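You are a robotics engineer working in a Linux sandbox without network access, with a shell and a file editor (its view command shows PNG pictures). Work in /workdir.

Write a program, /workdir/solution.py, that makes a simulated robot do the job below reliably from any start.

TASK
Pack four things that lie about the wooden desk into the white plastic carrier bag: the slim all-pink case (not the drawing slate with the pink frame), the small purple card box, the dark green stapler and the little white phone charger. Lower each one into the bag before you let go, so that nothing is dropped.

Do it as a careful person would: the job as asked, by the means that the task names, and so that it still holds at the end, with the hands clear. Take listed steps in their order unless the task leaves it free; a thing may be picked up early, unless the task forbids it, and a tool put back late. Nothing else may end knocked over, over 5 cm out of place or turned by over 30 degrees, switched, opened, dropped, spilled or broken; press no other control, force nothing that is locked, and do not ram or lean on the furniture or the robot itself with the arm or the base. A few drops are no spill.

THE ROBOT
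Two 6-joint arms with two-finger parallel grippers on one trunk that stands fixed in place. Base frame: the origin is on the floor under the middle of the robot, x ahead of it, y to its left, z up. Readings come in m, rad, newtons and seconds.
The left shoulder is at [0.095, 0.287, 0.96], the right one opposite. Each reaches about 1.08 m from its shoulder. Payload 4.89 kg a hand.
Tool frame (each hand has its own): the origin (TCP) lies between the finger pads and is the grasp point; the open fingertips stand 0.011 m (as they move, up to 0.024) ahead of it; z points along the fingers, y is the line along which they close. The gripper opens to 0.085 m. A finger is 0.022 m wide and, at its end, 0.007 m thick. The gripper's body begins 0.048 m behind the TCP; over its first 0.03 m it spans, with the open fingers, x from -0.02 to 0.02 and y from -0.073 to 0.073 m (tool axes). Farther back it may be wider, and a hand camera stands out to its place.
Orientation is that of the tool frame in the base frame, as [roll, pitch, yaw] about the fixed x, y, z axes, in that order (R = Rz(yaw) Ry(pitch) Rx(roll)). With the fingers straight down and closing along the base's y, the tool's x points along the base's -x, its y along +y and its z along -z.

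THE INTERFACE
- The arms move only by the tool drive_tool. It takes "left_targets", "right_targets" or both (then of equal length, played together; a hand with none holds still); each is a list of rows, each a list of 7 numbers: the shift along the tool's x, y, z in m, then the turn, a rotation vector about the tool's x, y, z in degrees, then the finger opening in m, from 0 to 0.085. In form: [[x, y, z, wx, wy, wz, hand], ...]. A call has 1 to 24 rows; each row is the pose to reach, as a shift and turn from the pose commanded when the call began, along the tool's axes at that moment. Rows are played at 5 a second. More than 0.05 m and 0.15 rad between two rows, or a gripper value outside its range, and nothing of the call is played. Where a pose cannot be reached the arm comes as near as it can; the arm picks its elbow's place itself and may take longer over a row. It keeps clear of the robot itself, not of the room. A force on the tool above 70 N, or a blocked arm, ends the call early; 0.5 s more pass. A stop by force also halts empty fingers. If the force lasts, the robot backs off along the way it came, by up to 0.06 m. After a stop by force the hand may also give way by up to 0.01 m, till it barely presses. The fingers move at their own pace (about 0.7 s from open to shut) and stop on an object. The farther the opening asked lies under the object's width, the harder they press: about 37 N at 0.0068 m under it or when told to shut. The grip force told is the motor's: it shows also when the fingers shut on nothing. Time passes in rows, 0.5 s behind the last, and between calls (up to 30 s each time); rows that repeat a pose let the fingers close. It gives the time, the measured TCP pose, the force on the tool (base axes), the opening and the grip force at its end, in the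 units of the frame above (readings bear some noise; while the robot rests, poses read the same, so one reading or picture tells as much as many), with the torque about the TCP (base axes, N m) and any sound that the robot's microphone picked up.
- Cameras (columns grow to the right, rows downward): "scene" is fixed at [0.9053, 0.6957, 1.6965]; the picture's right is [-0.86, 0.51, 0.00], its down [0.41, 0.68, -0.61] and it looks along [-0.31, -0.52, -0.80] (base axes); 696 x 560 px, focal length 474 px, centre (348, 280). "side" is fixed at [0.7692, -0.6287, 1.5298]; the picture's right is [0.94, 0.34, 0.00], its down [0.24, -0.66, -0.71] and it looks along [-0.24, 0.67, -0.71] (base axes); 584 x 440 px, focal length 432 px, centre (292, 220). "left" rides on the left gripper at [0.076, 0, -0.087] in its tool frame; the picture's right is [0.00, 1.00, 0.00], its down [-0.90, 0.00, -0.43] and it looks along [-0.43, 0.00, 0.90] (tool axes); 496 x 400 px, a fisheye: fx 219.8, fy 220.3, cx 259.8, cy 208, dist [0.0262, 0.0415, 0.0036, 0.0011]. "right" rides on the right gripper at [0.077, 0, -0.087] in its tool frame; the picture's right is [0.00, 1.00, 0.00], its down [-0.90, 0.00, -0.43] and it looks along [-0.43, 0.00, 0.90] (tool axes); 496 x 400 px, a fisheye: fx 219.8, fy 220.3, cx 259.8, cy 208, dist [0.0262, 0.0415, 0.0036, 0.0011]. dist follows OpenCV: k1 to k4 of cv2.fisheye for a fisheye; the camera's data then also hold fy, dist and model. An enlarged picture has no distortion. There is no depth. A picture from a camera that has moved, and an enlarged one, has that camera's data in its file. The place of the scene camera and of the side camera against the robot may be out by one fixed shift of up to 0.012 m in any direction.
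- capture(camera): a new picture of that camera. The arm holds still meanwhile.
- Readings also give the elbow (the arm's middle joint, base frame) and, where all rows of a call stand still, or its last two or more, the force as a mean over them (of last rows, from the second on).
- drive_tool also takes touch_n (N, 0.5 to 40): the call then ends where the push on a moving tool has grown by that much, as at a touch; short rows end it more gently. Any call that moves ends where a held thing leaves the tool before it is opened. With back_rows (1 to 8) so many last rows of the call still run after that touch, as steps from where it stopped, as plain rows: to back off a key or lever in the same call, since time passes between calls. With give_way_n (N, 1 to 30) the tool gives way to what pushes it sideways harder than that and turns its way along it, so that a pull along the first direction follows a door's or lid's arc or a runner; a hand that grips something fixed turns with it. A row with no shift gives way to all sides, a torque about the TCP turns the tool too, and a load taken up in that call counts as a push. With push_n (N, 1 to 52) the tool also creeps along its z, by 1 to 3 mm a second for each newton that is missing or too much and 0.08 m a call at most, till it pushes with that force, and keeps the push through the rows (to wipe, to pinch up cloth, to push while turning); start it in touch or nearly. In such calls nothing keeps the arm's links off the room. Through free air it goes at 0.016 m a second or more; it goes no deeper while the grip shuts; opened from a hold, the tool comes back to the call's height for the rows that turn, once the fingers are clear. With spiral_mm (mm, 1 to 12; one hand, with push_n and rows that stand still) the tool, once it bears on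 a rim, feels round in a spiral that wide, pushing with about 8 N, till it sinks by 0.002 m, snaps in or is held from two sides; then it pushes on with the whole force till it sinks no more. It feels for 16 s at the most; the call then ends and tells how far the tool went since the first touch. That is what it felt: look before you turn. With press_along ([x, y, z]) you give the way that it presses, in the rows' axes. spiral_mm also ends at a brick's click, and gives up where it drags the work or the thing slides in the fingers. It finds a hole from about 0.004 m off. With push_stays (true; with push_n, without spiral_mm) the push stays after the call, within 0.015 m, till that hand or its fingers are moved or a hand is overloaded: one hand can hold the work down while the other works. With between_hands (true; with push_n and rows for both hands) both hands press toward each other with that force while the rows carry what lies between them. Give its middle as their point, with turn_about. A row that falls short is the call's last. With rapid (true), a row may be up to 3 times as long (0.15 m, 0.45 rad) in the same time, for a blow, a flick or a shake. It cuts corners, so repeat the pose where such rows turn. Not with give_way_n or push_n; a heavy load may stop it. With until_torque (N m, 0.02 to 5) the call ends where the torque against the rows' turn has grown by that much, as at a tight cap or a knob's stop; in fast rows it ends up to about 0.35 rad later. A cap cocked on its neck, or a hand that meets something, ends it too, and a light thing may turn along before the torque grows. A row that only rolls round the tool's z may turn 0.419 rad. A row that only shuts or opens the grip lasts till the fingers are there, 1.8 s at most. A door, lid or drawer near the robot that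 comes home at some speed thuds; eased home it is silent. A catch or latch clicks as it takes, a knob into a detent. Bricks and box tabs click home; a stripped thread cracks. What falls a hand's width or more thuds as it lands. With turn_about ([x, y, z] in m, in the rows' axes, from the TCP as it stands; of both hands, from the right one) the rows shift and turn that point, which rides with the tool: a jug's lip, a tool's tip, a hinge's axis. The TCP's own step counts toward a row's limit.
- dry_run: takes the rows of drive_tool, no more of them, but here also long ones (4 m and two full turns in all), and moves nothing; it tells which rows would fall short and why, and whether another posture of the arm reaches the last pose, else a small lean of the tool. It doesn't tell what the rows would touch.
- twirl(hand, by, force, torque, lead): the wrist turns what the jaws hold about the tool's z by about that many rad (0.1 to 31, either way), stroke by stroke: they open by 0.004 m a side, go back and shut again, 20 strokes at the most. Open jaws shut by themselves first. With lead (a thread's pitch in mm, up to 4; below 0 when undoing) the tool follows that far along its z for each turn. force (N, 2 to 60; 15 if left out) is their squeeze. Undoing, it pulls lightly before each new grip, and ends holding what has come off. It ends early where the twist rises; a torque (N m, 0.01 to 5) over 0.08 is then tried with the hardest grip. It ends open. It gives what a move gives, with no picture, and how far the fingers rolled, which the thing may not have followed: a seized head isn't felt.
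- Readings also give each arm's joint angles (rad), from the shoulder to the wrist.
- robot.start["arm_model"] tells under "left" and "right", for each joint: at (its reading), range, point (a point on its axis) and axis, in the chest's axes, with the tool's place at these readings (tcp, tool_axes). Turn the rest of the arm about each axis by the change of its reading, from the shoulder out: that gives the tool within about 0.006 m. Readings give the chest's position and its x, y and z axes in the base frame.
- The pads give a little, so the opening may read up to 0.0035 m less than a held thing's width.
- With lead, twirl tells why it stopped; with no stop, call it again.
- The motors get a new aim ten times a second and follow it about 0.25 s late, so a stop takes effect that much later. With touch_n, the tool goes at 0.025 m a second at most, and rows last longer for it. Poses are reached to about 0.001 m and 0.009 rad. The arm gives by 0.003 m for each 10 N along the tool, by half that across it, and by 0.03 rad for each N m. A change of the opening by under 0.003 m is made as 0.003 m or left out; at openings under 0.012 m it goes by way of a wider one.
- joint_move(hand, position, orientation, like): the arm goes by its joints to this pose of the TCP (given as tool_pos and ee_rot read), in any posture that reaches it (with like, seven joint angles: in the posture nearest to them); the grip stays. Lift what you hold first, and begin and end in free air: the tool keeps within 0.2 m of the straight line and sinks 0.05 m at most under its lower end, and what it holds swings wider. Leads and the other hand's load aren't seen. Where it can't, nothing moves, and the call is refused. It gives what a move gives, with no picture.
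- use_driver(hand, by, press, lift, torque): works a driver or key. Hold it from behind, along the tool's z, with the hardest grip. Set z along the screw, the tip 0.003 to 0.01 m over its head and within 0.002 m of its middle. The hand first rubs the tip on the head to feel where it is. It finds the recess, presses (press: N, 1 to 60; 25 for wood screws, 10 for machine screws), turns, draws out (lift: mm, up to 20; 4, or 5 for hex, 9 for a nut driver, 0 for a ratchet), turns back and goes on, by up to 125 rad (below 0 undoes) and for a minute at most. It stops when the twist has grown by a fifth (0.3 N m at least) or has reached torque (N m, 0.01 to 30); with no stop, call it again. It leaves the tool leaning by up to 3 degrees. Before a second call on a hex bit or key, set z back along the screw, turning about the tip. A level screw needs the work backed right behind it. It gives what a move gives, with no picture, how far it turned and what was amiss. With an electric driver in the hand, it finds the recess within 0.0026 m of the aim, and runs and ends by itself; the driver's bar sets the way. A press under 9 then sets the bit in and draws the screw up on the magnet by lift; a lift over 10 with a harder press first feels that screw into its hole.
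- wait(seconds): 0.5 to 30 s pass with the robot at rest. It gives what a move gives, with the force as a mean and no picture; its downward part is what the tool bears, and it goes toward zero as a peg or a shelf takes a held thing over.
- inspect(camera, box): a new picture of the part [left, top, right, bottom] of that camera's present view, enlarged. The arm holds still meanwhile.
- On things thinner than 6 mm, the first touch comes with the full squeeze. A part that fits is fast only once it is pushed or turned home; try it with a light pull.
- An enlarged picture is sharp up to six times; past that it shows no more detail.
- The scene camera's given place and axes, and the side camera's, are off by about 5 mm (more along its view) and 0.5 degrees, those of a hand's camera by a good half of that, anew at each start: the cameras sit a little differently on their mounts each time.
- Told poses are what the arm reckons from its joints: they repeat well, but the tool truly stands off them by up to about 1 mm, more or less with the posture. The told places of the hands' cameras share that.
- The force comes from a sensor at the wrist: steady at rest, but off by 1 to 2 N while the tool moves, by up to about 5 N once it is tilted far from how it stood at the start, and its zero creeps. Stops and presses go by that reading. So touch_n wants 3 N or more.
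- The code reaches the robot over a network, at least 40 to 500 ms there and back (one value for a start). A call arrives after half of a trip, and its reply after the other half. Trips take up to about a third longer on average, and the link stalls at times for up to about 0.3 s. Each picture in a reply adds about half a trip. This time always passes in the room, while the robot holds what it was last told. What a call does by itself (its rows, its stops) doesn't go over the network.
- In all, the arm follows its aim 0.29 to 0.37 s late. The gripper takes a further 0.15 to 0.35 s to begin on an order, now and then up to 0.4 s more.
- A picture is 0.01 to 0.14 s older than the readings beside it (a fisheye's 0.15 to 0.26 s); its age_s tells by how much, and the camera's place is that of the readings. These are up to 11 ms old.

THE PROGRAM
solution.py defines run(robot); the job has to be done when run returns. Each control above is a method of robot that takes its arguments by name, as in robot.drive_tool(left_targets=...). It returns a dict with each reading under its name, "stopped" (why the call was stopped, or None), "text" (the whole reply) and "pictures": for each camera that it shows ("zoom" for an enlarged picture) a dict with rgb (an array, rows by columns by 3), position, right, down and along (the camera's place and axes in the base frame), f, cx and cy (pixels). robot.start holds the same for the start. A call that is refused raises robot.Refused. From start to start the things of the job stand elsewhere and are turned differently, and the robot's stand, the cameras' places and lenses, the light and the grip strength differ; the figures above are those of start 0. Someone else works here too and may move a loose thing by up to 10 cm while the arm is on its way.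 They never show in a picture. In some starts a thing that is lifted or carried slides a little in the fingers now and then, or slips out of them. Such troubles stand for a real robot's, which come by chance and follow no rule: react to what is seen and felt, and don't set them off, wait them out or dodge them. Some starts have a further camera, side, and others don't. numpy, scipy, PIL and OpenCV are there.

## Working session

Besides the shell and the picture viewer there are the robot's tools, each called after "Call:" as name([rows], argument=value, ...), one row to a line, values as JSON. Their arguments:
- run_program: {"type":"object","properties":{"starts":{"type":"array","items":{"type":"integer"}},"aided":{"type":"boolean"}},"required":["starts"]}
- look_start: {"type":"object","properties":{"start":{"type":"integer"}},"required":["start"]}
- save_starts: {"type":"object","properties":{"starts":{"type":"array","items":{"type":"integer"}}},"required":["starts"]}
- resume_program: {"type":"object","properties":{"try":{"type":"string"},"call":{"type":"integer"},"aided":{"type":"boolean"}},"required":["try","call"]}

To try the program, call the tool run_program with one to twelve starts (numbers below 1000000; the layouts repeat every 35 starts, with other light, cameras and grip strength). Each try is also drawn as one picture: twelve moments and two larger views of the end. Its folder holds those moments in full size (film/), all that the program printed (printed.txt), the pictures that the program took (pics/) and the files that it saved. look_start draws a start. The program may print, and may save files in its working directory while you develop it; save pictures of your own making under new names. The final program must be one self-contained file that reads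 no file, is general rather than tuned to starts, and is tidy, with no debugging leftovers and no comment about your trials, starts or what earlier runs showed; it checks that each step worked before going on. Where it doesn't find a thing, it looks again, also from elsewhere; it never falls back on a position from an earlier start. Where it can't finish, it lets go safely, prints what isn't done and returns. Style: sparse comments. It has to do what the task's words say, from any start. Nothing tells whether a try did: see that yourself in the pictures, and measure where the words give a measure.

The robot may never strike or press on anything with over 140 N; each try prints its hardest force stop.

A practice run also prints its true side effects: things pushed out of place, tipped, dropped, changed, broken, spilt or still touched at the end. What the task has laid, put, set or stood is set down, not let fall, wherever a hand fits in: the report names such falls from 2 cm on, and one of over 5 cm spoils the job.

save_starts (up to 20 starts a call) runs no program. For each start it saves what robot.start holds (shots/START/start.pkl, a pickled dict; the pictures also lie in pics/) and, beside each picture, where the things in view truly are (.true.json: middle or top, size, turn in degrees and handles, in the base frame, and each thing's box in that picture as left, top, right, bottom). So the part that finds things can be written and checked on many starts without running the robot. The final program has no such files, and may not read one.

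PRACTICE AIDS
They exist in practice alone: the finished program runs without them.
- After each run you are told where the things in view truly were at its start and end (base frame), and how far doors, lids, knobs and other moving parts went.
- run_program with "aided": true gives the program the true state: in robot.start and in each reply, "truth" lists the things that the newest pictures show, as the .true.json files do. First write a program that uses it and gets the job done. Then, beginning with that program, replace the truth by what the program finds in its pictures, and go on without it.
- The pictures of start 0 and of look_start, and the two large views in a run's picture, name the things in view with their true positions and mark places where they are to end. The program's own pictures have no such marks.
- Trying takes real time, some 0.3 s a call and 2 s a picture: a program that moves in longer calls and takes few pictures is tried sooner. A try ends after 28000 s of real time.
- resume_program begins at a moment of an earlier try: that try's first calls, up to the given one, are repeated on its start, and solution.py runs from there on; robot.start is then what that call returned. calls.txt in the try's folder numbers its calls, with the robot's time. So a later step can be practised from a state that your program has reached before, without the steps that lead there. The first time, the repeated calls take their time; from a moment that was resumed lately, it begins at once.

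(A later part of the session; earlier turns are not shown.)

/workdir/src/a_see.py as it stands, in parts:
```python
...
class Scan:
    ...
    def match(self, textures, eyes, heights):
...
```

Call:
run_program(starts=[2,3,4,5,7,8], aided=true)

```text
start 2: the program ran to its end; ended at 370 s after 196 calls; force stops 0; side effects: none; picture: runs/010_start2/film.png
truly, at the start (base frame, m): toy harmonica case middle [0.678, -0.18, 0.738], turned -90.0 degrees; white carrier bag middle [0.746, 0.032, 0.778]; card box middle [0.829, 0.55, 0.76], turned 39.0 degrees; stapler middle [0.73, 0.37, 0.762], turned -90.0 degrees; phone charger middle [0.823, -0.269, 0.736], turned -85.0 degrees; green stapler arm middle [0.73, 0.367, 0.783], turned to -0.0 degrees (shut 0.0, open 6.0)
truly, at the end (base frame, m): toy harmonica case middle [0.712, 0.0, 0.74], turned 4.0 degrees; white carrier bag middle [0.743, 0.031, 0.776]; card box middle [0.716, 0.067, 0.74], turned -22.0 degrees; stapler middle [0.717, 0.066, 0.762], turned 16.0 degrees; phone charger middle [0.695, -0.005, 0.761], turned -118.0 degrees; laptop lid middle [0.811, 0.45, 0.747], turned to -0.0 degrees (shut 0.0, open 125.0); computer mouse middle [0.835, 0.365, 0.769], turned 70.0 degrees; laptop middle [0.815, 0.45, 0.733], turned -87.0 degrees; drawing slate middle [0.766, -0.201, 0.733], turned -82.0 degrees; eraser middle [0.91, -0.255, 0.805], turned -75.0 degrees; grey writing pad middle [0.751, -0.147, 0.726], turned -90.0 degrees; upper mini drawer middle [0.944, -0.265, 0.812], slid to 0.0 (shut 0.0, open 0.105)
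truly, parts that move: green stapler arm turns from 0 (shut) to 6 (open) degrees: -0 at the start, -0 to -0 on the way, -0 at the end; laptop lid turns from 0 (shut) to 125 (open) degrees: -0 at the start, -0 to -0 on the way, -0 at the end; upper mini drawer slides from 0 (shut) to 105 (open) mm: 0 at the start, 0 to 0 on the way, 0 at the end; lower mini drawer slides from 0 (shut) to 105 (open) mm: 0 at the start, 0 to 0 on the way, 0 at the end; torch button slides from 0 (shut) to 2 (open) mm: -0 at the start, -0 to -0 on the way, -0 at the end; top desk drawer slides from 0 (shut) to 292 (open) mm: 0 at the start, 0 to 0 on the way, 0 at the end
0.024, 1.117] yaw -0.79 {}
[148-158 t=273 cpu=1.0] look_into_bag mouth [0.693, 0.023] top 0.916 walls 1856 contents 1095 seen ['pink case', 'card box'] TRUE [0.743, 0.032, 0.775] yaw None tilt None z 0.919 [[0.886, 0.013, 0.741], [0.798, 0.154, 0.76], [0.59, 0.1, 0.822], [0.671, -0.093, 0.764]]
[158-158 t=273 cpu=0.1] on_desk charger: [] TRUE [0.695, -0.006, 0.761] yaw -117.0 tilt 0 z [0.75, 0.772] 
[158-158 t=273 cpu=0.0] on_desk stapler: [] TRUE [0.73, 0.37, 0.762] yaw -90.0 tilt 0 z [0.75, 0.774] 
[158-158 t=273 cpu=0.0] on_desk stapler: ['stapler [0.731, 0.3683, 0.743] yaw 90 size [0.114, 0.03, 0.04] misfit 0.50'] TRUE [0.73, 0.37, 0.762] yaw -90.0 tilt 0 z [0.75, 0.774] 
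[159-169 t=286 cpu=1.0] scan left eye [0.727, 0.369, 1.116] yaw 0.01 {}
[169-169 t=286 cpu=0.1] on_desk stapler: ['stapler [0.7283, 0.3699, 0.7488] yaw 90 size [0.114, 0.03, 0.04] misfit 0.51'] TRUE [0.73, 0.37, 0.762] yaw -90.0 tilt 0 z [0.75, 0.774] 
[169-169 t=286 cpu=26.8] plan_packing grasp yaw -1.57 tilt -0.1 open 0.046 tips [-0.0075, 0.0, 0.0188] cost 1.2 | spot [0.715, 0.074, 0.754] yaw 0.30 roll 0.35 cost 34.5 risk 10.9 clr {'wall': [10, 14, 35, 28, 53, 12], 'cont': [50, 19, 98, 104, 89, 24]}
[172-172 t=319 cpu=0.0] shift_seen 0.0000 of [0.7283, 0.3699, 0.7488] TRUE [0.73, 0.37, 0.762] yaw -90.0 tilt 0 z [0.75, 0.774] 
[169-176 t=329 cpu=0.1] pick True width 0.0266 at [0.7278, 0.3788, 0.8108] TRUE [0.728, 0.369, 0.782] yaw -90.0 tilt 0 z [0.77, 0.794] 
[179-179 t=336 cpu=0.0] shift_seen 0.0000 of [0.7387, -0.0036, 0.9762] TRUE [0.741, -0.008, 0.988] yaw 17.0 tilt 20 z [0.972, 1.004] 
[179-179 t=336 cpu=0.3] shift_seen BAG 0.0020
  [182] STOP stopped in row 12 (left hand): the force on the tool changed by as muc {'left_tool_pos': [0.7095, 0.0585, 0.7916], 'left_force': [0.9, 0.4, -0.7], 'left_grip_width': 0.0266, 'left_gripper_force': 19.6}
[176-185 t=357 cpu=0.4] lower_into_bag released True expected touch at [0.7102, 0.0574, 0.7935] TRUE [0.717, 0.066, 0.762] yaw 16.0 tilt 0 z [0.75, 0.774] 
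[185-195 t=366 cpu=1.2] scan left eye [0.689, 0.024, 1.116] yaw 0.00 {}
[185-195 t=366 cpu=1.2] look_into_bag mouth [0.691, 0.023] top 0.916 walls 2053 contents 1038 seen ['pink case', 'card box', 'stapler'] TRUE [0.743, 0.031, 0.776] yaw None tilt None z 0.917 [[0.886, 0.013, 0.741], [0.798, 0.153, 0.762], [0.585, 0.1, 0.82], [0.671, -0.094, 0.766]]
[195-195 t=366 cpu=0.1] on_desk charger: [] TRUE [0.695, -0.005, 0.761] yaw -118.0 tilt 0 z [0.75, 0.772] 
All four things are in the bag.

start 3: the program ran to its end; ended at 380 s after 196 calls; force stops 0; side effects: none; picture: runs/010_start3/film.png
truly, at the start (base frame, m): toy harmonica case middle [0.578, -0.13, 0.738], turned -90.0 degrees; white carrier bag middle [0.646, 0.082, 0.778]; card box middle [0.759, 0.537, 0.76], turned 20.0 degrees; stapler middle [0.63, 0.42, 0.762], turned -90.0 degrees; phone charger middle [0.723, -0.219, 0.736], turned -85.0 degrees
truly, at the end (base frame, m): toy harmonica case middle [0.62, 0.049, 0.74], turned -4.0 degrees; white carrier bag middle [0.642, 0.08, 0.771]; card box middle [0.639, 0.138, 0.74], turned -24.0 degrees; stapler middle [0.625, 0.121, 0.762], turned -157.0 degrees; phone charger middle [0.6, 0.049, 0.761], turned -117.0 degrees; laptop lid middle [0.711, 0.5, 0.747], turned to -0.0 degrees (shut 0.0, open 125.0); computer mouse middle [0.735, 0.415, 0.769], turned 70.0 degrees; laptop middle [0.715, 0.5, 0.733], turned -87.0 degrees; eraser middle [0.81, -0.205, 0.805], turned -75.0 degrees; upper mini drawer middle [0.844, -0.215, 0.812], slid to 0.0 (shut 0.0, open 0.105); drawing slate middle [0.663, -0.145, 0.733], turned -83.0 degrees; eraser middle [0.81, -0.225, 0.742], turned -75.0 degrees; mini drawer chest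 middle [0.85, -0.215, 0.792], turned -90.0 degrees; grey writing pad middle [0.643, -0.09, 0.726], turned -90.0 degrees; lower mini drawer middle [0.844, -0.215, 0.749], slid to 0.0 (shut 0.0, open 0.105); hair claw middle [0.72, -0.655, 0.777], turned -140.0 degrees
truly, parts that move: green stapler arm turns from 0 (shut) to 6 (open) degrees: -0 at the start, -0 to -0 on the way, -0 at the end; laptop lid turns from 0 (shut) to 125 (open) degrees: -0 at the start, -0 to -0 on the way, -0 at the end; upper mini drawer slides from 0 (shut) to 105 (open) mm: 0 at the start, 0 to 0 on the way, 0 at the end; lower mini drawer slides from 0 (shut) to 105 (open) mm: 0 at the start, 0 to 0 on the way, 0 at the end; torch button slides from 0 (shut) to 2 (open) mm: -0 at the start, -0 to -0 on the way, -0 at the end; top desk drawer slides from 0 (shut) to 292 (open) mm: 0 at the start, 0 to 0 on the way, 0 at the end
594, 0.077, 1.12] yaw -0.00 {}
[148-158 t=283 cpu=1.2] look_into_bag mouth [0.596, 0.078] top 0.916 walls 2006 contents 1134 seen ['card box', 'pink case'] TRUE [0.644, 0.082, 0.776] yaw None tilt None z 0.92 [[0.786, 0.062, 0.742], [0.688, 0.211, 0.779], [0.492, 0.15, 0.821], [0.57, -0.044, 0.762]]
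[158-158 t=283 cpu=0.1] on_desk charger: [] TRUE [0.592, 0.048, 0.761] yaw -116.0 tilt 0 z [0.749, 0.772] 
[158-158 t=283 cpu=0.0] on_desk stapler: [] TRUE [0.63, 0.42, 0.762] yaw -90.0 tilt 0 z [0.75, 0.774] 
[158-158 t=283 cpu=0.1] on_desk stapler: ['stapler [0.6255, 0.419, 0.7471] yaw 89 size [0.114, 0.03, 0.04] misfit 1.09'] TRUE [0.63, 0.42, 0.762] yaw -90.0 tilt 0 z [0.75, 0.774] 
[159-169 t=296 cpu=1.2] scan left eye [0.625, 0.419, 1.113] yaw 0.01 {}
[169-169 t=296 cpu=0.1] on_desk stapler: ['stapler [0.6288, 0.4191, 0.7482] yaw 90 size [0.114, 0.03, 0.04] misfit 0.75'] TRUE [0.63, 0.42, 0.762] yaw -90.0 tilt 0 z [0.75, 0.774] 
[169-169 t=296 cpu=23.5] plan_packing grasp yaw 1.57 tilt 0.0 open 0.046 tips [-0.015, 0.0, 0.018] cost 1.6 | spot [0.618, 0.122, 0.75] yaw 0.30 roll 0.28 cost 41.8 risk 14.6 clr {'wall': [13, 14, 36, 29, 59, 9], 'cont': [53, 16, 47, 30, 95, 13]}
[172-172 t=326 cpu=0.0] shift_seen 0.0000 of [0.6288, 0.4191, 0.7482] TRUE [0.63, 0.42, 0.762] yaw -90.0 tilt 0 z [0.75, 0.774] 
[169-176 t=337 cpu=0.0] pick True width 0.0268 at [0.6289, 0.4039, 0.8095] TRUE [0.629, 0.42, 0.783] yaw -90.0 tilt 0 z [0.771, 0.795] 
[179-179 t=343 cpu=0.0] shift_seen 0.0014 of [0.6373, 0.0598, 0.9761] TRUE [0.639, 0.057, 0.989] yaw -163.0 tilt 16 z [0.973, 1.005] 
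[179-179 t=343 cpu=0.3] shift_seen BAG 0.0028
  [182] STOP stopped in row 11 (left hand): the force on the tool changed by as muc {'left_tool_pos': [0.6075, 0.107, 0.7901], 'left_force': [0.7, -0.8, 3.3], 'left_grip_width': 0.0268, 'left_gripper_force': 31.6}
[176-185 t=366 cpu=0.4] lower_into_bag released True expected touch at [0.6071, 0.1066, 0.7896] TRUE [0.624, 0.12, 0.762] yaw -158.0 tilt 0 z [0.749, 0.774] 
[185-195 t=375 cpu=1.2] scan left eye [0.596, 0.078, 1.113] yaw -0.00 {}
[185-195 t=375 cpu=1.3] look_into_bag mouth [0.573, 0.057] top 0.874 walls 2191 contents 504 seen ['card box', 'stapler', 'pink case'] TRUE [0.642, 0.08, 0.771] yaw None tilt None z 0.875 [[0.788, 0.061, 0.743], [0.693, 0.216, 0.777], [0.488, 0.16, 0.807], [0.57, -0.041, 0.764]]
[195-195 t=375 cpu=0.1] on_desk charger: [] TRUE [0.599, 0.049, 0.761] yaw -117.0 tilt 0 z [0.749, 0.772] 
All four things are in the bag.

start 4: the program ran to its end; ended at 987 s after 649 calls; force stops 0; side effects: none; picture: runs/010_start4/film.png
truly, at the start (base frame, m): toy harmonica case middle [0.628, -0.13, 0.738], turned -90.0 degrees; white carrier bag middle [0.696, 0.082, 0.778]; card box middle [0.713, 0.578, 0.76], turned -132.0 degrees; stapler middle [0.68, 0.42, 0.762], turned -90.0 degrees; phone charger middle [0.643, -0.225, 0.736], turned -101.0 degrees; green stapler arm middle [0.68, 0.417, 0.783], turned to -0.0 degrees (shut 0.0, open 6.0); computer mouse middle [0.785, 0.415, 0.769], turned 70.0 degrees
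truly, at the end (base frame, m): toy harmonica case middle [0.651, 0.057, 0.74], turned 4.0 degrees; white carrier bag middle [0.705, 0.082, 0.767]; card box middle [0.683, 0.134, 0.74], turned 158.0 degrees; stapler middle [0.717, 0.072, 0.758], turned -164.0 degrees; phone charger middle [0.627, 0.055, 0.761], turned -128.0 degrees; laptop lid middle [0.761, 0.5, 0.747], turned to -0.0 degrees (shut 0.0, open 125.0); computer mouse middle [0.785, 0.415, 0.769], turned 70.0 degrees; laptop middle [0.765, 0.5, 0.733], turned -87.0 degrees; drawing slate middle [0.715, -0.145, 0.733], turned -82.0 degrees; upper mini drawer middle [0.894, -0.215, 0.812], slid to 0.0 (shut 0.0, open 0.105); grey writing pad middle [0.7, -0.091, 0.726], turned -90.0 degrees; mini drawer chest middle [0.9, -0.215, 0.792], turned -90.0 degrees; hair claw middle [0.77, -0.655, 0.777], turned -140.0 degrees; lower mini drawer middle [0.894, -0.215, 0.749], slid to 0.0 (shut 0.0, open 0.105)
truly, parts that move: green stapler arm turns from 0 (shut) to 6 (open) degrees: -0 at the start, -0 to 0.1 on the way, -0 at the end; laptop lid turns from 0 (shut) to 125 (open) degrees: -0 at the start, -0 to -0 on the way, -0 at the end; upper mini drawer slides from 0 (shut) to 105 (open) mm: 0 at the start, 0 to 0 on the way, 0 at the end; lower mini drawer slides from 0 (shut) to 105 (open) mm: 0 at the start, 0 to 0 on the way, 0 at the end; torch button slides from 0 (shut) to 2 (open) mm: -0 at the start, -0 to -0 on the way, -0 at the end; top desk drawer slides from 0 (shut) to 292 (open) mm: 0 at the start, 0 to 0 on the way, 0 at the end
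54 t=892 cpu=0.1] on_desk charger: [] TRUE [0.627, 0.055, 0.761] yaw -128.0 tilt 0 z [0.749, 0.772] 
[554-554 t=892 cpu=0.1] on_desk charger: [] TRUE [0.627, 0.055, 0.761] yaw -128.0 tilt 0 z [0.749, 0.772] 
[554-554 t=892 cpu=0.1] on_desk charger: [] TRUE [0.627, 0.055, 0.761] yaw -128.0 tilt 0 z [0.749, 0.772] 
[555-565 t=904 cpu=0.8] scan right eye [0.68, -0.119, 1.118] yaw 0.01 {'wide': True}
[565-565 t=904 cpu=0.2] on_desk charger: ['charger [0.838, -0.0975, 0.7621] yaw 108 size [0.04, 0.034, 0.022] misfit 3.21'] TRUE [0.627, 0.055, 0.761] yaw -128.0 tilt 0 z [0.749, 0.772] 
[565-575 t=914 cpu=0.9] scan right eye [0.838, -0.097, 1.118] yaw -1.57 {}
[575-575 t=914 cpu=0.1] on_desk charger: ['charger [0.8476, -0.1597, 0.7222] yaw -0 size [0.04, 0.022, 0.034] misfit 3.89'] TRUE [0.627, 0.055, 0.761] yaw -128.0 tilt 0 z [0.749, 0.772] 
[575-585 t=922 cpu=0.9] scan right eye [0.847, -0.16, 1.117] yaw -1.57 {}
[585-585 t=922 cpu=0.1] on_desk charger: ['charger [0.8296, -0.1162, 0.7573] yaw 30 size [0.034, 0.022, 0.04] misfit 2.78', 'charger [0.895, -0.0641, 0.7605] yaw 135 size [0.034, 0.022, 0.04] misfit 3.70'] TRUE [0.627, 0.055, 0.761] yaw -128.0 tilt 0 z [0.749, 0.772] 
[586-596 t=933 cpu=0.8] scan left eye [0.751, 0.421, 1.119] yaw 0.00 {'wide': True}
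[596-596 t=933 cpu=0.1] on_desk charger: [] TRUE [0.627, 0.055, 0.761] yaw -128.0 tilt 0 z [0.749, 0.772] 
[596-606 t=942 cpu=0.7] scan left eye [0.661, 0.201, 1.118] yaw 0.00 {'wide': True}
[606-606 t=942 cpu=0.1] on_desk charger: [] TRUE [0.627, 0.055, 0.761] yaw -128.0 tilt 0 z [0.749, 0.772] 
[607-617 t=953 cpu=0.7] scan right eye [0.74, -0.3, 1.117] yaw -0.00 {'wide': True}
[617-617 t=953 cpu=0.1] on_desk charger: ['charger [0.8342, -0.112, 0.7618] yaw 56 size [0.04, 0.022, 0.034] misfit 3.66', 'charger [0.8305, 0.0415, 0.7309] yaw 81 size [0.04, 0.022, 0.034] misfit 3.76'] TRUE [0.627, 0.055, 0.761] yaw -128.0 tilt 0 z [0.749, 0.772] 
[617-627 t=963 cpu=0.9] scan right eye [0.834, -0.111, 1.118] yaw -1.57 {}
[627-627 t=963 cpu=0.1] on_desk charger: [] TRUE [0.627, 0.055, 0.761] yaw -128.0 tilt 0 z [0.749, 0.772] 
[627-637 t=971 cpu=0.9] scan right eye [0.816, 0.033, 1.117] yaw -2.20 {}
[637-637 t=971 cpu=0.1] on_desk charger: [] TRUE [0.627, 0.055, 0.761] yaw -128.0 tilt 0 z [0.749, 0.772] 
[638-648 t=984 cpu=0.8] scan left eye [0.701, 0.622, 1.119] yaw -0.01 {'wide': True}
[648-648 t=984 cpu=0.1] on_desk charger: [] TRUE [0.627, 0.055, 0.761] yaw -128.0 tilt 0 z [0.749, 0.772] 
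Not packed: charger

start 5: the program ran to its end; ended at 1864 s after 1131 calls; force stops 0; side effects: none; picture: runs/010_start5/film.png
truly, at the start (base frame, m): toy harmonica case middle [0.628, -0.18, 0.738], turned -90.0 degrees; white carrier bag middle [0.696, 0.032, 0.778]; card box middle [0.742, 0.485, 0.76], turned 162.0 degrees; stapler middle [0.68, 0.37, 0.762], turned -90.0 degrees; phone charger middle [0.773, -0.269, 0.736], turned -85.0 degrees; green stapler arm middle [0.68, 0.367, 0.783], turned to -0.0 degrees (shut 0.0, open 6.0)
truly, at the end (base frame, m): toy harmonica case middle [0.671, 0.008, 0.74], turned -2.0 degrees; white carrier bag middle [0.69, 0.034, 0.766]; card box middle [0.678, 0.084, 0.74], turned 165.0 degrees; stapler middle [0.691, 0.374, 0.762], turned -96.0 degrees; phone charger middle [0.668, 0.01, 0.761], turned -109.0 degrees; green stapler arm middle [0.691, 0.37, 0.783], turned to -0.0 degrees (shut 0.0, open 6.0); laptop lid middle [0.761, 0.45, 0.747], turned to -0.0 degrees (shut 0.0, open 125.0); computer mouse middle [0.785, 0.365, 0.769], turned 70.0 degrees; laptop middle [0.765, 0.45, 0.733], turned -87.0 degrees; drawing slate middle [0.715, -0.195, 0.733], turned -82.0 degrees; upper mini drawer middle [0.894, -0.265, 0.812], slid to 0.0 (shut 0.0, open 0.105); grey writing pad middle [0.7, -0.141, 0.726], turned -90.0 degrees; mini drawer chest middle [0.9, -0.265, 0.792], turned -90.0 degrees; hair claw middle [0.77, -0.705, 0.777], turned -140.0 degrees; lower mini drawer middle [0.894, -0.265, 0.749], slid to 0.0 (shut 0.0, open 0.105)
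truly, parts that move: green stapler arm turns from 0 (shut) to 6 (open) degrees: -0 at the start, -0 to 0.3 on the way, -0 at the end; laptop lid turns from 0 (shut) to 125 (open) degrees: -0 at the start, -0 to -0 on the way, -0 at the end; upper mini drawer slides from 0 (shut) to 105 (open) mm: 0 at the start, 0 to 0 on the way, 0 at the end; lower mini drawer slides from 0 (shut) to 105 (open) mm: 0 at the start, 0 to 0 on the way, 0 at the end; torch button slides from 0 (shut) to 2 (open) mm: -0 at the start, -0 to -0 on the way, -0 at the end; top desk drawer slides from 0 (shut) to 292 (open) mm: 0 at the start, 0 to 0 on the way, 0 at the end; keyboard tray slides from 0 (shut) to 240 (open) mm: 0 at the start, 0 to 0 on the way, 0 at the end
8, 0.3651, 0.7907], 'left_force': [0.0, 0.3, -0.1], 'left_grip_width': 0.0268, 'left_gripper_force': 25.5}
[1066-1075 t=1771 cpu=0.0] empty_hand [0.0369, 0.038]
[1076-1086 t=1781 cpu=0.7] scan left eye [0.633, 0.018, 1.11] yaw 0.00 {}
[1076-1086 t=1781 cpu=0.7] look_into_bag mouth [0.626, 0.015] top 0.853 walls 2079 contents 553 seen ['card box', 'pink case'] TRUE [0.69, 0.034, 0.766] yaw None tilt None z 0.86 [[0.835, 0.019, 0.739], [0.746, 0.159, 0.762], [0.546, 0.097, 0.801], [0.617, -0.087, 0.763]]
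[1086-1096 t=1790 cpu=0.7] scan left eye [0.697, 0.374, 1.11] yaw 0.00 {}
[1096-1096 t=1790 cpu=0.0] on_desk stapler: ['stapler [0.6906, 0.3726, 0.7514] yaw 84 size [0.114, 0.03, 0.04] misfit 0.44'] TRUE [0.691, 0.374, 0.762] yaw -95.0 tilt 0 z [0.75, 0.774] 
[1096-1096 t=1790 cpu=5.8] plan_packing grasp yaw 1.46 tilt 0.0 open 0.046 tips [-0.0075, 0.0, 0.018] cost 0.9 | spot [0.644, 0.039, 0.732] yaw -0.60 roll 0.35 cost 381.3 risk 360.5 clr {'wall': [5, 3, 39, 23, 35, 0], 'cont': [0, 0, 47, 39, 62, 0]}
[1099-1099 t=1802 cpu=0.0] shift_seen 0.0000 of [0.6906, 0.3726, 0.7514] TRUE [0.691, 0.374, 0.762] yaw -95.0 tilt 0 z [0.75, 0.774] 
[1096-1103 t=1811 cpu=0.0] pick True width 0.0268 at [0.6897, 0.3651, 0.8132] TRUE [0.691, 0.373, 0.782] yaw -96.0 tilt 0 z [0.77, 0.794] 
[1106-1106 t=1817 cpu=0.0] shift_seen 0.0010 of [0.6068, -0.0162, 0.9135] TRUE [0.605, -0.019, 0.923] yaw 146.0 tilt 20 z [0.907, 0.94] 
[1106-1106 t=1817 cpu=0.2] shift_seen BAG 0.0000
  [1108] STOP stopped in row 7 (left hand): the force on the tool changed by as much {'left_tool_pos': [0.6204, 0.0171, 0.8168], 'left_force': [0.5, 0.5, -0.7], 'left_grip_width': 0.0268, 'left_gripper_force': 25.4}
[1103-1110 t=1829 cpu=0.3] lower_into_bag released False expected touch at [0.63, 0.0309, 0.771] TRUE [0.605, -0.018, 0.924] yaw 146.0 tilt 20 z [0.907, 0.941] 
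  [1117] STOP stopped in row 4 (left hand): the force on the tool changed by as much {'left_tool_pos': [0.6903, 0.3656, 0.7933], 'left_force': [-0.5, -1.3, 0.8], 'left_grip_width': 0.0268, 'left_gripper_force': 25.9}
[1110-1119 t=1849 cpu=0.0] empty_hand [0.0369, 0.038]
[1120-1130 t=1860 cpu=0.8] scan left eye [0.632, 0.017, 1.11] yaw -0.00 {}
[1120-1130 t=1860 cpu=0.8] look_into_bag mouth [0.624, 0.016] top 0.853 walls 2080 contents 565 seen ['card box', 'pink case'] TRUE [0.69, 0.034, 0.766] yaw None tilt None z 0.86 [[0.835, 0.02, 0.739], [0.746, 0.159, 0.762], [0.546, 0.096, 0.801], [0.618, -0.087, 0.763]]
Not packed: charger, stapler

start 7: the program ran to its end; ended at 740 s after 492 calls; force stops 0; side effects: none; picture: runs/010_start7/film.png
truly, at the start (base frame, m): toy harmonica case middle [0.628, -0.18, 0.738], turned -90.0 degrees; white carrier bag middle [0.696, 0.032, 0.778]; card box middle [0.705, 0.578, 0.76], turned 35.0 degrees; stapler middle [0.68, 0.37, 0.762], turned -90.0 degrees; phone charger middle [0.72, -0.282, 0.736], turned -90.0 degrees
truly, at the end (base frame, m): toy harmonica case middle [0.661, 0.005, 0.74], turned -6.0 degrees; white carrier bag middle [0.694, 0.032, 0.771]; card box middle [0.688, 0.084, 0.74], turned -20.0 degrees; stapler middle [0.675, 0.071, 0.762], turned -160.0 degrees; phone charger middle [0.642, 0.002, 0.761], turned -130.0 degrees; laptop lid middle [0.761, 0.45, 0.747], turned to -0.0 degrees (shut 0.0, open 125.0); computer mouse middle [0.785, 0.365, 0.769], turned 70.0 degrees; laptop middle [0.765, 0.45, 0.733], turned -87.0 degrees; drawing slate middle [0.715, -0.195, 0.733], turned -82.0 degrees; upper mini drawer middle [0.894, -0.265, 0.812], slid to 0.0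 (shut 0.0, open 0.105); grey writing pad middle [0.7, -0.141, 0.726], turned -90.0 degrees; mini drawer chest middle [0.9, -0.265, 0.792], turned -90.0 degrees; lower mini drawer middle [0.894, -0.265, 0.749], slid to 0.0 (shut 0.0, open 0.105); hair claw middle [0.77, -0.705, 0.777], turned -140.0 degrees
truly, parts that move: green stapler arm turns from 0 (shut) to 6 (open) degrees: -0 at the start, -0 to -0 on the way, -0 at the end; laptop lid turns from 0 (shut) to 125 (open) degrees: -0 at the start, -0 to -0 on the way, -0 at the end; upper mini drawer slides from 0 (shut) to 105 (open) mm: 0 at the start, 0 to 0 on the way, 0 at the end; lower mini drawer slides from 0 (shut) to 105 (open) mm: 0 at the start, 0 to 0 on the way, 0 at the end; torch button slides from 0 (shut) to 2 (open) mm: -0 at the start, -0 to -0 on the way, -0 at the end; top desk drawer slides from 0 (shut) to 292 (open) mm: 0 at the start, 0 to 0 on the way, 0 at the end
549, 0.083, 1.119] yaw -0.00 {}
[387-387 t=624 cpu=0.1] on_desk charger: ['charger [0.5508, 0.0817, 0.7936] yaw 90 size [0.034, 0.022, 0.04] misfit 2.83'] TRUE [0.642, 0.002, 0.761] yaw -130.0 tilt 0 z [0.749, 0.772] 
[387-397 t=632 cpu=0.9] scan left eye [0.549, 0.085, 1.118] yaw -0.00 {}
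[397-397 t=632 cpu=0.1] on_desk charger: [] TRUE [0.642, 0.002, 0.761] yaw -130.0 tilt 0 z [0.749, 0.772] 
[398-408 t=646 cpu=0.9] scan right eye [0.836, -0.157, 1.117] yaw -1.57 {}
[408-408 t=646 cpu=0.1] on_desk charger: [] TRUE [0.642, 0.002, 0.761] yaw -130.0 tilt 0 z [0.749, 0.772] 
[409-419 t=660 cpu=0.8] scan left eye [0.747, 0.423, 1.118] yaw -0.00 {'wide': True}
[419-419 t=660 cpu=0.1] on_desk charger: [] TRUE [0.642, 0.002, 0.761] yaw -130.0 tilt 0 z [0.749, 0.772] 
[419-429 t=669 cpu=0.7] scan left eye [0.658, 0.203, 1.119] yaw 0.01 {'wide': True}
[429-429 t=669 cpu=0.1] on_desk charger: [] TRUE [0.642, 0.002, 0.761] yaw -130.0 tilt 0 z [0.749, 0.772] 
[430-440 t=682 cpu=0.8] scan right eye [0.741, -0.301, 1.117] yaw 0.00 {'wide': True}
[440-440 t=682 cpu=0.1] on_desk charger: ['charger [0.8417, -0.1691, 0.7736] yaw 135 size [0.04, 0.034, 0.022] misfit 2.66', 'charger [0.7817, -0.0654, 0.7327] yaw 63 size [0.04, 0.022, 0.034] misfit 3.13', 'charger [0.8993, -0.1184, 0.7695] yaw 130 size [0.04, 0.022, 0.034] misfit 4.26'] TRUE [0.642, 0.002, 0.761] yaw -130.0 tilt 0 z [0.749, 0.772] 
[440-450 t=694 cpu=0.9] scan right eye [0.842, -0.171, 1.117] yaw -1.57 {}
[450-450 t=694 cpu=0.1] on_desk charger: ['charger [0.7875, -0.0584, 0.7233] yaw 45 size [0.04, 0.022, 0.034] misfit 2.36'] TRUE [0.642, 0.002, 0.761] yaw -130.0 tilt 0 z [0.749, 0.772] 
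[450-460 t=704 cpu=0.9] scan right eye [0.788, -0.06, 1.117] yaw -1.57 {}
[460-460 t=704 cpu=0.1] on_desk charger: [] TRUE [0.642, 0.002, 0.761] yaw -130.0 tilt 0 z [0.749, 0.772] 
[460-470 t=713 cpu=0.9] scan right eye [0.782, -0.066, 1.118] yaw -1.57 {}
[470-470 t=713 cpu=0.1] on_desk charger: ['charger [0.8272, -0.1628, 0.7581] yaw 34 size [0.04, 0.022, 0.034] misfit 1.86'] TRUE [0.642, 0.002, 0.761] yaw -130.0 tilt 0 z [0.749, 0.772] 
[470-480 t=723 cpu=0.9] scan right eye [0.827, -0.163, 1.117] yaw -1.57 {}
[480-480 t=723 cpu=0.1] on_desk charger: [] TRUE [0.642, 0.002, 0.761] yaw -130.0 tilt 0 z [0.749, 0.772] 
[481-491 t=736 cpu=0.9] scan left eye [0.697, 0.622, 1.117] yaw 0.01 {'wide': True}
[491-491 t=736 cpu=0.1] on_desk charger: [] TRUE [0.642, 0.002, 0.761] yaw -130.0 tilt 0 z [0.749, 0.772] 
Not packed: charger

start 8: the program ran to its end; ended at 633 s after 475 calls; force stops 0; side effects: none; picture: runs/010_start8/film.png
truly, at the start (base frame, m): toy harmonica case middle [0.628, -0.18, 0.738], turned -90.0 degrees; white carrier bag middle [0.696, 0.032, 0.778]; card box middle [0.7, 0.547, 0.76], turned -54.0 degrees; stapler middle [0.68, 0.37, 0.762], turned -90.0 degrees; phone charger middle [0.773, -0.269, 0.736], turned -85.0 degrees
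truly, at the end (base frame, m): toy harmonica case middle [0.664, 0.001, 0.74], turned 4.0 degrees; white carrier bag middle [0.696, 0.032, 0.776]; card box middle [0.683, 0.077, 0.74], turned -16.0 degrees; stapler middle [0.668, 0.068, 0.762], turned -152.0 degrees; phone charger middle [0.649, 0.002, 0.761], turned -102.0 degrees; laptop lid middle [0.761, 0.45, 0.747], turned to -0.0 degrees (shut 0.0, open 125.0); computer mouse middle [0.785, 0.365, 0.769], turned 70.0 degrees; laptop middle [0.765, 0.45, 0.733], turned -87.0 degrees; drawing slate middle [0.715, -0.195, 0.733], turned -82.0 degrees; upper mini drawer middle [0.894, -0.265, 0.812], slid to 0.0 (shut 0.0, open 0.105); grey writing pad middle [0.7, -0.141, 0.726], turned -90.0 degrees; mini drawer chest middle [0.9, -0.265, 0.792], turned -90.0 degrees; lower mini drawer middle [0.894, -0.265, 0.749], slid to 0.0 (shut 0.0, open 0.105); hair claw middle [0.77, -0.705, 0.777], turned -140.0 degrees
truly, parts that move: green stapler arm turns from 0 (shut) to 6 (open) degrees: -0 at the start, -0 to -0 on the way, -0 at the end; laptop lid turns from 0 (shut) to 125 (open) degrees: -0 at the start, -0 to -0 on the way, -0 at the end; upper mini drawer slides from 0 (shut) to 105 (open) mm: 0 at the start, 0 to 0 on the way, 0 at the end; lower mini drawer slides from 0 (shut) to 105 (open) mm: 0 at the start, 0 to 0 on the way, 0 at the end; torch button slides from 0 (shut) to 2 (open) mm: -0 at the start, -0 to -0 on the way, -0 at the end; keyboard tray slides from 0 (shut) to 240 (open) mm: 0 at the start, 0 to 0 on the way, 0 at the end; top desk drawer slides from 0 (shut) to 292 (open) mm: 0 at the start, 0 to 0 on the way, 0 at the end
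0 z [0.749, 0.772] 
[380-390 t=541 cpu=1.2] scan left eye [0.711, 0.11, 1.116] yaw 0.00 {}
[390-390 t=541 cpu=0.1] on_desk charger: ['charger [0.8228, 0.0152, 0.7279] yaw 72 size [0.04, 0.034, 0.022] misfit 3.52'] TRUE [0.649, 0.002, 0.761] yaw -102.0 tilt 0 z [0.749, 0.772] 
[391-401 t=554 cpu=1.2] scan right eye [0.821, 0.014, 1.112] yaw -2.20 {}
[401-401 t=554 cpu=0.1] on_desk charger: ['charger [0.7494, 0.009, 0.7595] yaw 76 size [0.04, 0.034, 0.022] misfit 2.47', 'charger [0.799, 0.077, 0.7607] yaw 108 size [0.034, 0.022, 0.04] misfit 3.18'] TRUE [0.649, 0.002, 0.761] yaw -102.0 tilt 0 z [0.749, 0.772] 
[402-412 t=568 cpu=0.7] scan left eye [0.664, 0.198, 1.117] yaw 0.00 {'wide': True}
[412-412 t=568 cpu=0.1] on_desk charger: ['charger [0.549, -0.0014, 0.7722] yaw 93 size [0.04, 0.022, 0.034] misfit 3.31'] TRUE [0.649, 0.002, 0.761] yaw -102.0 tilt 0 z [0.749, 0.772] 
[413-423 t=580 cpu=0.9] scan right eye [0.553, -0.002, 1.113] yaw 0.00 {}
[423-423 t=580 cpu=0.1] on_desk charger: [] TRUE [0.649, 0.002, 0.761] yaw -102.0 tilt 0 z [0.749, 0.772] 
[423-433 t=589 cpu=0.7] scan right eye [0.744, -0.301, 1.113] yaw 0.00 {'wide': True}
[433-433 t=589 cpu=0.1] on_desk charger: ['charger [0.8931, -0.1183, 0.7762] yaw 135 size [0.04, 0.022, 0.034] misfit 2.81', 'charger [0.6544, -0.0911, 0.7229] yaw -0 size [0.04, 0.022, 0.034] misfit 3.68', 'charger [0.8184, 0.026, 0.7405] yaw 86 size [0.04, 0.022, 0.034] misfit 3.77', 'charger [0.835, -0.1705, 0.7796] yaw 45 size [0.04, 0.034, 0.022] misfit 3.98'] TRUE [0.649, 0.002, 0.761] yaw -102.0 tilt 0 z [0.749, 0.772] 
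[433-443 t=599 cpu=0.9] scan right eye [0.874, -0.124, 1.112] yaw -2.19 {}
[443-443 t=599 cpu=0.1] on_desk charger: [] TRUE [0.649, 0.002, 0.761] yaw -102.0 tilt 0 z [0.749, 0.772] 
[443-453 t=609 cpu=0.9] scan right eye [0.658, -0.093, 1.112] yaw 0.00 {}
[453-453 t=609 cpu=0.1] on_desk charger: ['charger [0.5483, -0.008, 0.7669] yaw 90 size [0.034, 0.022, 0.04] misfit 2.06', 'charger [0.7531, 0.0249, 0.748] yaw 180 size [0.04, 0.034, 0.022] misfit 3.36'] TRUE [0.649, 0.002, 0.761] yaw -102.0 tilt 0 z [0.749, 0.772] 
[453-463 t=618 cpu=0.9] scan right eye [0.552, -0.009, 1.113] yaw 0.00 {}
[463-463 t=618 cpu=0.1] on_desk charger: [] TRUE [0.649, 0.002, 0.761] yaw -102.0 tilt 0 z [0.749, 0.772] 
[464-474 t=630 cpu=0.8] scan left eye [0.704, 0.619, 1.116] yaw -0.00 {'wide': True}
[474-474 t=630 cpu=0.1] on_desk charger: [] TRUE [0.649, 0.002, 0.761] yaw -102.0 tilt 0 z [0.749, 0.772] 
Not packed: charger
```

```bash
cd /workdir && cat > tools/s2.py <<'E'
import sys,re
# terse log: python s2.py RUN [first last]
for run in sys.argv[1].split(','):
    a,b=(int(sys.argv[2]),int(sys.argv[3])) if len(sys.argv)>2 else (0,9999)
    print('==',run)
    for l in open(f'/workdir/runs/{run}/printed.txt'):
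        l=l.rstrip(); m=re.match(r'\s*\[(?:\d+-)?(\d+)',l)
        if m and not a<=int(m[1])<=b: continue
        if re.search(r'\] (scan|calibrate|on_desk|get_bearings)',l): continue
        if 'shift_seen' in l and float(re.search(r'\d\.\d{4}|inf',l)[0])<0.004: continue
        l=re.sub(r'\[\d+-(\d+) t=\d+ cpu=[\d.]+\]',r'\1',l); l=re.sub(r' yaw None.*| z \[.*|walls \d+ contents \d+ ','',l)
        l=re.sub(r"stopped in row \d+ \(\w+ hand\): the force on the tool changed[^{]*",'touch ',l); l=re.sub(r"'\w+_tool_pos': |'\w+_grip_width': |'\w+_gripper_force': |'\w+_force': ",'',l)
        l=l.replace('plan_packing grasp','plan').replace('lower_into_bag released','lower').replace('expected touch at','exp').replace('look_into_bag','BAG').replace("'",'').replace(', ',' ').replace('0.','.')
        print(l[:250])
E
python tools/s2.py 010_start3; python tools/s2.py 010_start4 0 260; python tools/s2.py 010_start5 0 240
```

```text
== 010_start3
48 BAG mouth [.6 .076] top .914 seen [] TRUE [.646 .082 .778]
58 plan yaw .35 tilt .0 open .076 tips [.0 .0 .003] cost .1 | spot [.631 .122 .74] yaw -.30 roll .35 cost 8.6 risk 4.6 clr {wall: [20 28 34 17 16 12] cont: [54 77 44 43 119 37]}
65 pick True width .0601 at [.7578 .537 .7933] TRUE [.759 .538 .78] yaw 2.0 tilt 0
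  [72] STOP touch {[.629 .1148 .7615] [1.4 .0 .8] .0601 31.3}
75 lower True exp [.6285 .1149 .7609] TRUE [.633 .125 .74] yaw -17.0 tilt 0
85 BAG mouth [.601 .075] top .917 seen [card box] TRUE [.646 .08 .778]
96 plan yaw -1.57 tilt .2 open .055 tips [-.03 .0 .0053] cost 7.7 | spot [.61 .047 .734] yaw .00 roll -.21 cost 13.8 risk 4.4 clr {wall: [12 10 28 20 22 15] cont: [13 47 93 76 99 13]}
103 pick True width .0364 at [.5782 -.1043 .7702] TRUE [.576 -.131 .756] yaw -91.0 tilt 1
  [109] STOP touch {[.5848 .0514 .7573] [-.2 .3 1.2] .0364 32.0}
112 lower True exp [.5847 .0521 .7601] TRUE [.611 .048 .74] yaw -3.0 tilt 0
122 BAG mouth [.594 .078] top .917 seen [card box pink case] TRUE [.643 .082 .776]
132 plan yaw .09 tilt -.2 open .050 tips [.0 .0 .0053] cost 18.5 | spot [.585 .051 .75] yaw -.45 roll .00 cost 3.4 risk 5.0 clr {wall: [28 10 33 43 13 19] cont: [83 116 96 91 163 87]}
139 pick True width .0341 at [.7105 -.2192 .7701] TRUE [.722 -.218 .756] yaw -85.0 tilt 1
  [145] STOP touch {[.5807 .0521 .7748] [.1 -.7 2.1] .0341 31.3}
148 lower True exp [.5808 .0527 .7783] TRUE [.592 .048 .761] yaw -116.0 tilt 0
158 BAG mouth [.596 .078] top .916 seen [card box pink case] TRUE [.644 .082 .776]
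169 plan yaw 1.57 tilt .0 open .046 tips [-.015 .0 .018] cost 1.6 | spot [.618 .122 .75] yaw .30 roll .28 cost 41.8 risk 14.6 clr {wall: [13 14 36 29 59 9] cont: [53 16 47 30 95 13]}
176 pick True width .0268 at [.6289 .4039 .8095] TRUE [.629 .42 .783] yaw -9.0 tilt 0
  [182] STOP touch {[.6075 .107 .7901] [.7 -.8 3.3] .0268 31.6}
185 lower True exp [.6071 .1066 .7896] TRUE [.624 .12 .762] yaw -158.0 tilt 0
195 BAG mouth [.573 .057] top .874 seen [card box stapler pink case] TRUE [.642 .08 .771]
All four things are in the bag.
== 010_start4
48 BAG mouth [.651 .08] top .916 seen [] TRUE [.696 .082 .778]
58 plan yaw .84 tilt .0 open .076 tips [.0 .0 .003] cost 1.5 | spot [.681 .126 .74] yaw -.30 roll .35 cost 8.9 risk 3.5 clr {wall: [19 29 33 19 16 14] cont: [53 76 44 42 117 36]}
65 pick True width .0598 at [.7131 .5794 .7916] TRUE [.712 .579 .78] yaw -132.0 tilt 0
  [72] STOP touch {[.6782 .1189 .7598] [.1 -.3 -.4] .0598 3.0}
75 lower True exp [.6788 .1188 .7609] TRUE [.68 .126 .74] yaw 162.0 tilt 0
85 BAG mouth [.649 .078] top .919 seen [card box] TRUE [.695 .082 .777]
96 plan yaw -1.57 tilt .1 open .055 tips [-.03 .0 .0045] cost 5.6 | spot [.661 .05 .734] yaw .15 roll -.21 cost 14.0 risk 6.3 clr {wall: [13 14 32 31 22 11] cont: [12 47 59 50 100 5]}
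103 pick True width .036 at [.6291 -.1026 .7756] TRUE [.627 -.13 .759] yaw -9.0 tilt 1
  [110] STOP touch {[.6334 .0514 .7594] [-1.2 -.9 -.1] .036 29.6}
113 lower True exp [.6337 .0519 .7604] TRUE [.66 .049 .74] yaw 8.0 tilt 0
123 BAG mouth [.642 .077] top .916 seen [card box pink case] TRUE [.694 .082 .775]
133 plan yaw -.18 tilt .0 open .050 tips [.0 .0 .003] cost 7.4 | spot [.633 .05 .751] yaw -.60 roll -.07 cost 19.1 risk 2.4 clr {wall: [33 10 48 34 20 20]}
140 pick True width .0339 at [.6358 -.2224 .77] TRUE [.643 -.224 .756] yaw -101.0 tilt 1
  [146] STOP touch {[.634 .0521 .7759] [-1.9 -.7 4.2] .0339 29.4}
149 lower True exp [.6336 .0517 .777] TRUE [.639 .047 .761] yaw -125.0 tilt 0
159 BAG mouth [.641 .077] top .917 seen [card box pink case] TRUE [.694 .082 .776]
233 plan yaw .00 tilt -.1 open .050 tips [.0 .0 .0038] cost 323.8 | spot [.671 .123 .754] yaw .00 roll .35 cost 359.6 risk 6.9 clr {wall: [10 12 35 30 28 18] cont: [56 9 84 91 79 38]}
240 pick False width .0504 at [.8152 .0908 .7542] TRUE [.635 .051 .761] yaw -125.0 tilt 0
Not packed: charger
== 010_start5
48 BAG mouth [.651 .028] top .914 seen [] TRUE [.696 .032 .778]
58 plan yaw -.32 tilt .1 open .076 tips [-.0075 .0 .0038] cost 3.5 | spot [.682 .075 .737] yaw -.30 roll .35 cost 12.5 risk 5.1 clr {wall: [19 27 29 13 17 11] cont: [57 76 40 41 118 38]}
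65 pick True width .0601 at [.7367 .486 .7915] TRUE [.742 .485 .78] yaw 161.0 tilt 0
  [72] STOP touch {[.6744 .0691 .7591] [1.2 -.1 -1.2] .0601 25.8}
75 lower True exp [.6736 .0691 .7578] TRUE [.682 .076 .74] yaw 163.0 tilt 0
85 BAG mouth [.652 .029] top .916 seen [card box] TRUE [.696 .032 .778]
96 plan yaw -1.57 tilt .2 open .055 tips [-.03 .0 .0053] cost 5.6 | spot [.661 .002 .729] yaw .00 roll -.14 cost 11.6 risk 4.6 clr {wall: [15 15 28 20 21 12] cont: [10 44 42 38 98 9]}
103 pick True width .0359 at [.6276 -.156 .7764] TRUE [.627 -.18 .757] yaw -89.0 tilt 0
106 shift_seen .0050 of [.6607 .0364 .9759] TRUE [.659 .036 .983] yaw 1.0 tilt 8
  [109] STOP touch {[.6355 .0066 .7604] [.7 -.7 -1.2] .0359 25.6}
112 lower True exp [.6354 .0054 .7559] TRUE [.66 .002 .74] yaw -1.0 tilt 0
122 BAG mouth [.645 .027] top .917 seen [card box pink case] TRUE [.695 .033 .776]
132 plan yaw .00 tilt -.1 open .050 tips [.0 .0 .0045] cost 2.8 | spot [.645 -.0 .75] yaw -.30 roll -.14 cost 15.7 risk 3.3 clr {wall: [15 12 33 50 13 24] cont: [66 102 113 108 156 73]}
139 pick True width .0341 at [.7592 -.2714 .7726] TRUE [.773 -.271 .756] yaw -9.0 tilt 0
  [145] STOP touch {[.6442 .0044 .779] [-.1 .3 1.0] .0341 25.4}
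148 lower True exp [.6433 .0044 .7768] TRUE [.656 -.001 .761] yaw -107.0 tilt 0
158 BAG mouth [.645 .028] top .916 seen [card box pink case] TRUE [.695 .033 .776]
168 plan yaw -1.57 tilt .1 open .050 tips [.0 .0 .0038] cost 14.3 | spot [.673 .077 .751] yaw -.30 roll .35 cost 49.2 risk 2.8 clr {wall: [14 21 39 21 19 11] cont: [51 8 51 41 86 30]}
175 pick False width .0504 at [.5426 -.0049 .8084] TRUE [.655 .001 .761] yaw -109.0 tilt 0
187 plan yaw 1.45 tilt .0 open .038 tips [.0 .0 .012] cost 181.9 | spot [.669 .08 .749] yaw .00 roll .35 cost 211.9 risk 4.1 clr {wall: [12 16 39 27 28 11] cont: [57 19 61 43 87 32]}
194 pick False width .038 at [.5428 .0024 .7944] TRUE [.655 .002 .761] yaw -11.0 tilt 0
Not packed: charger stapler
```

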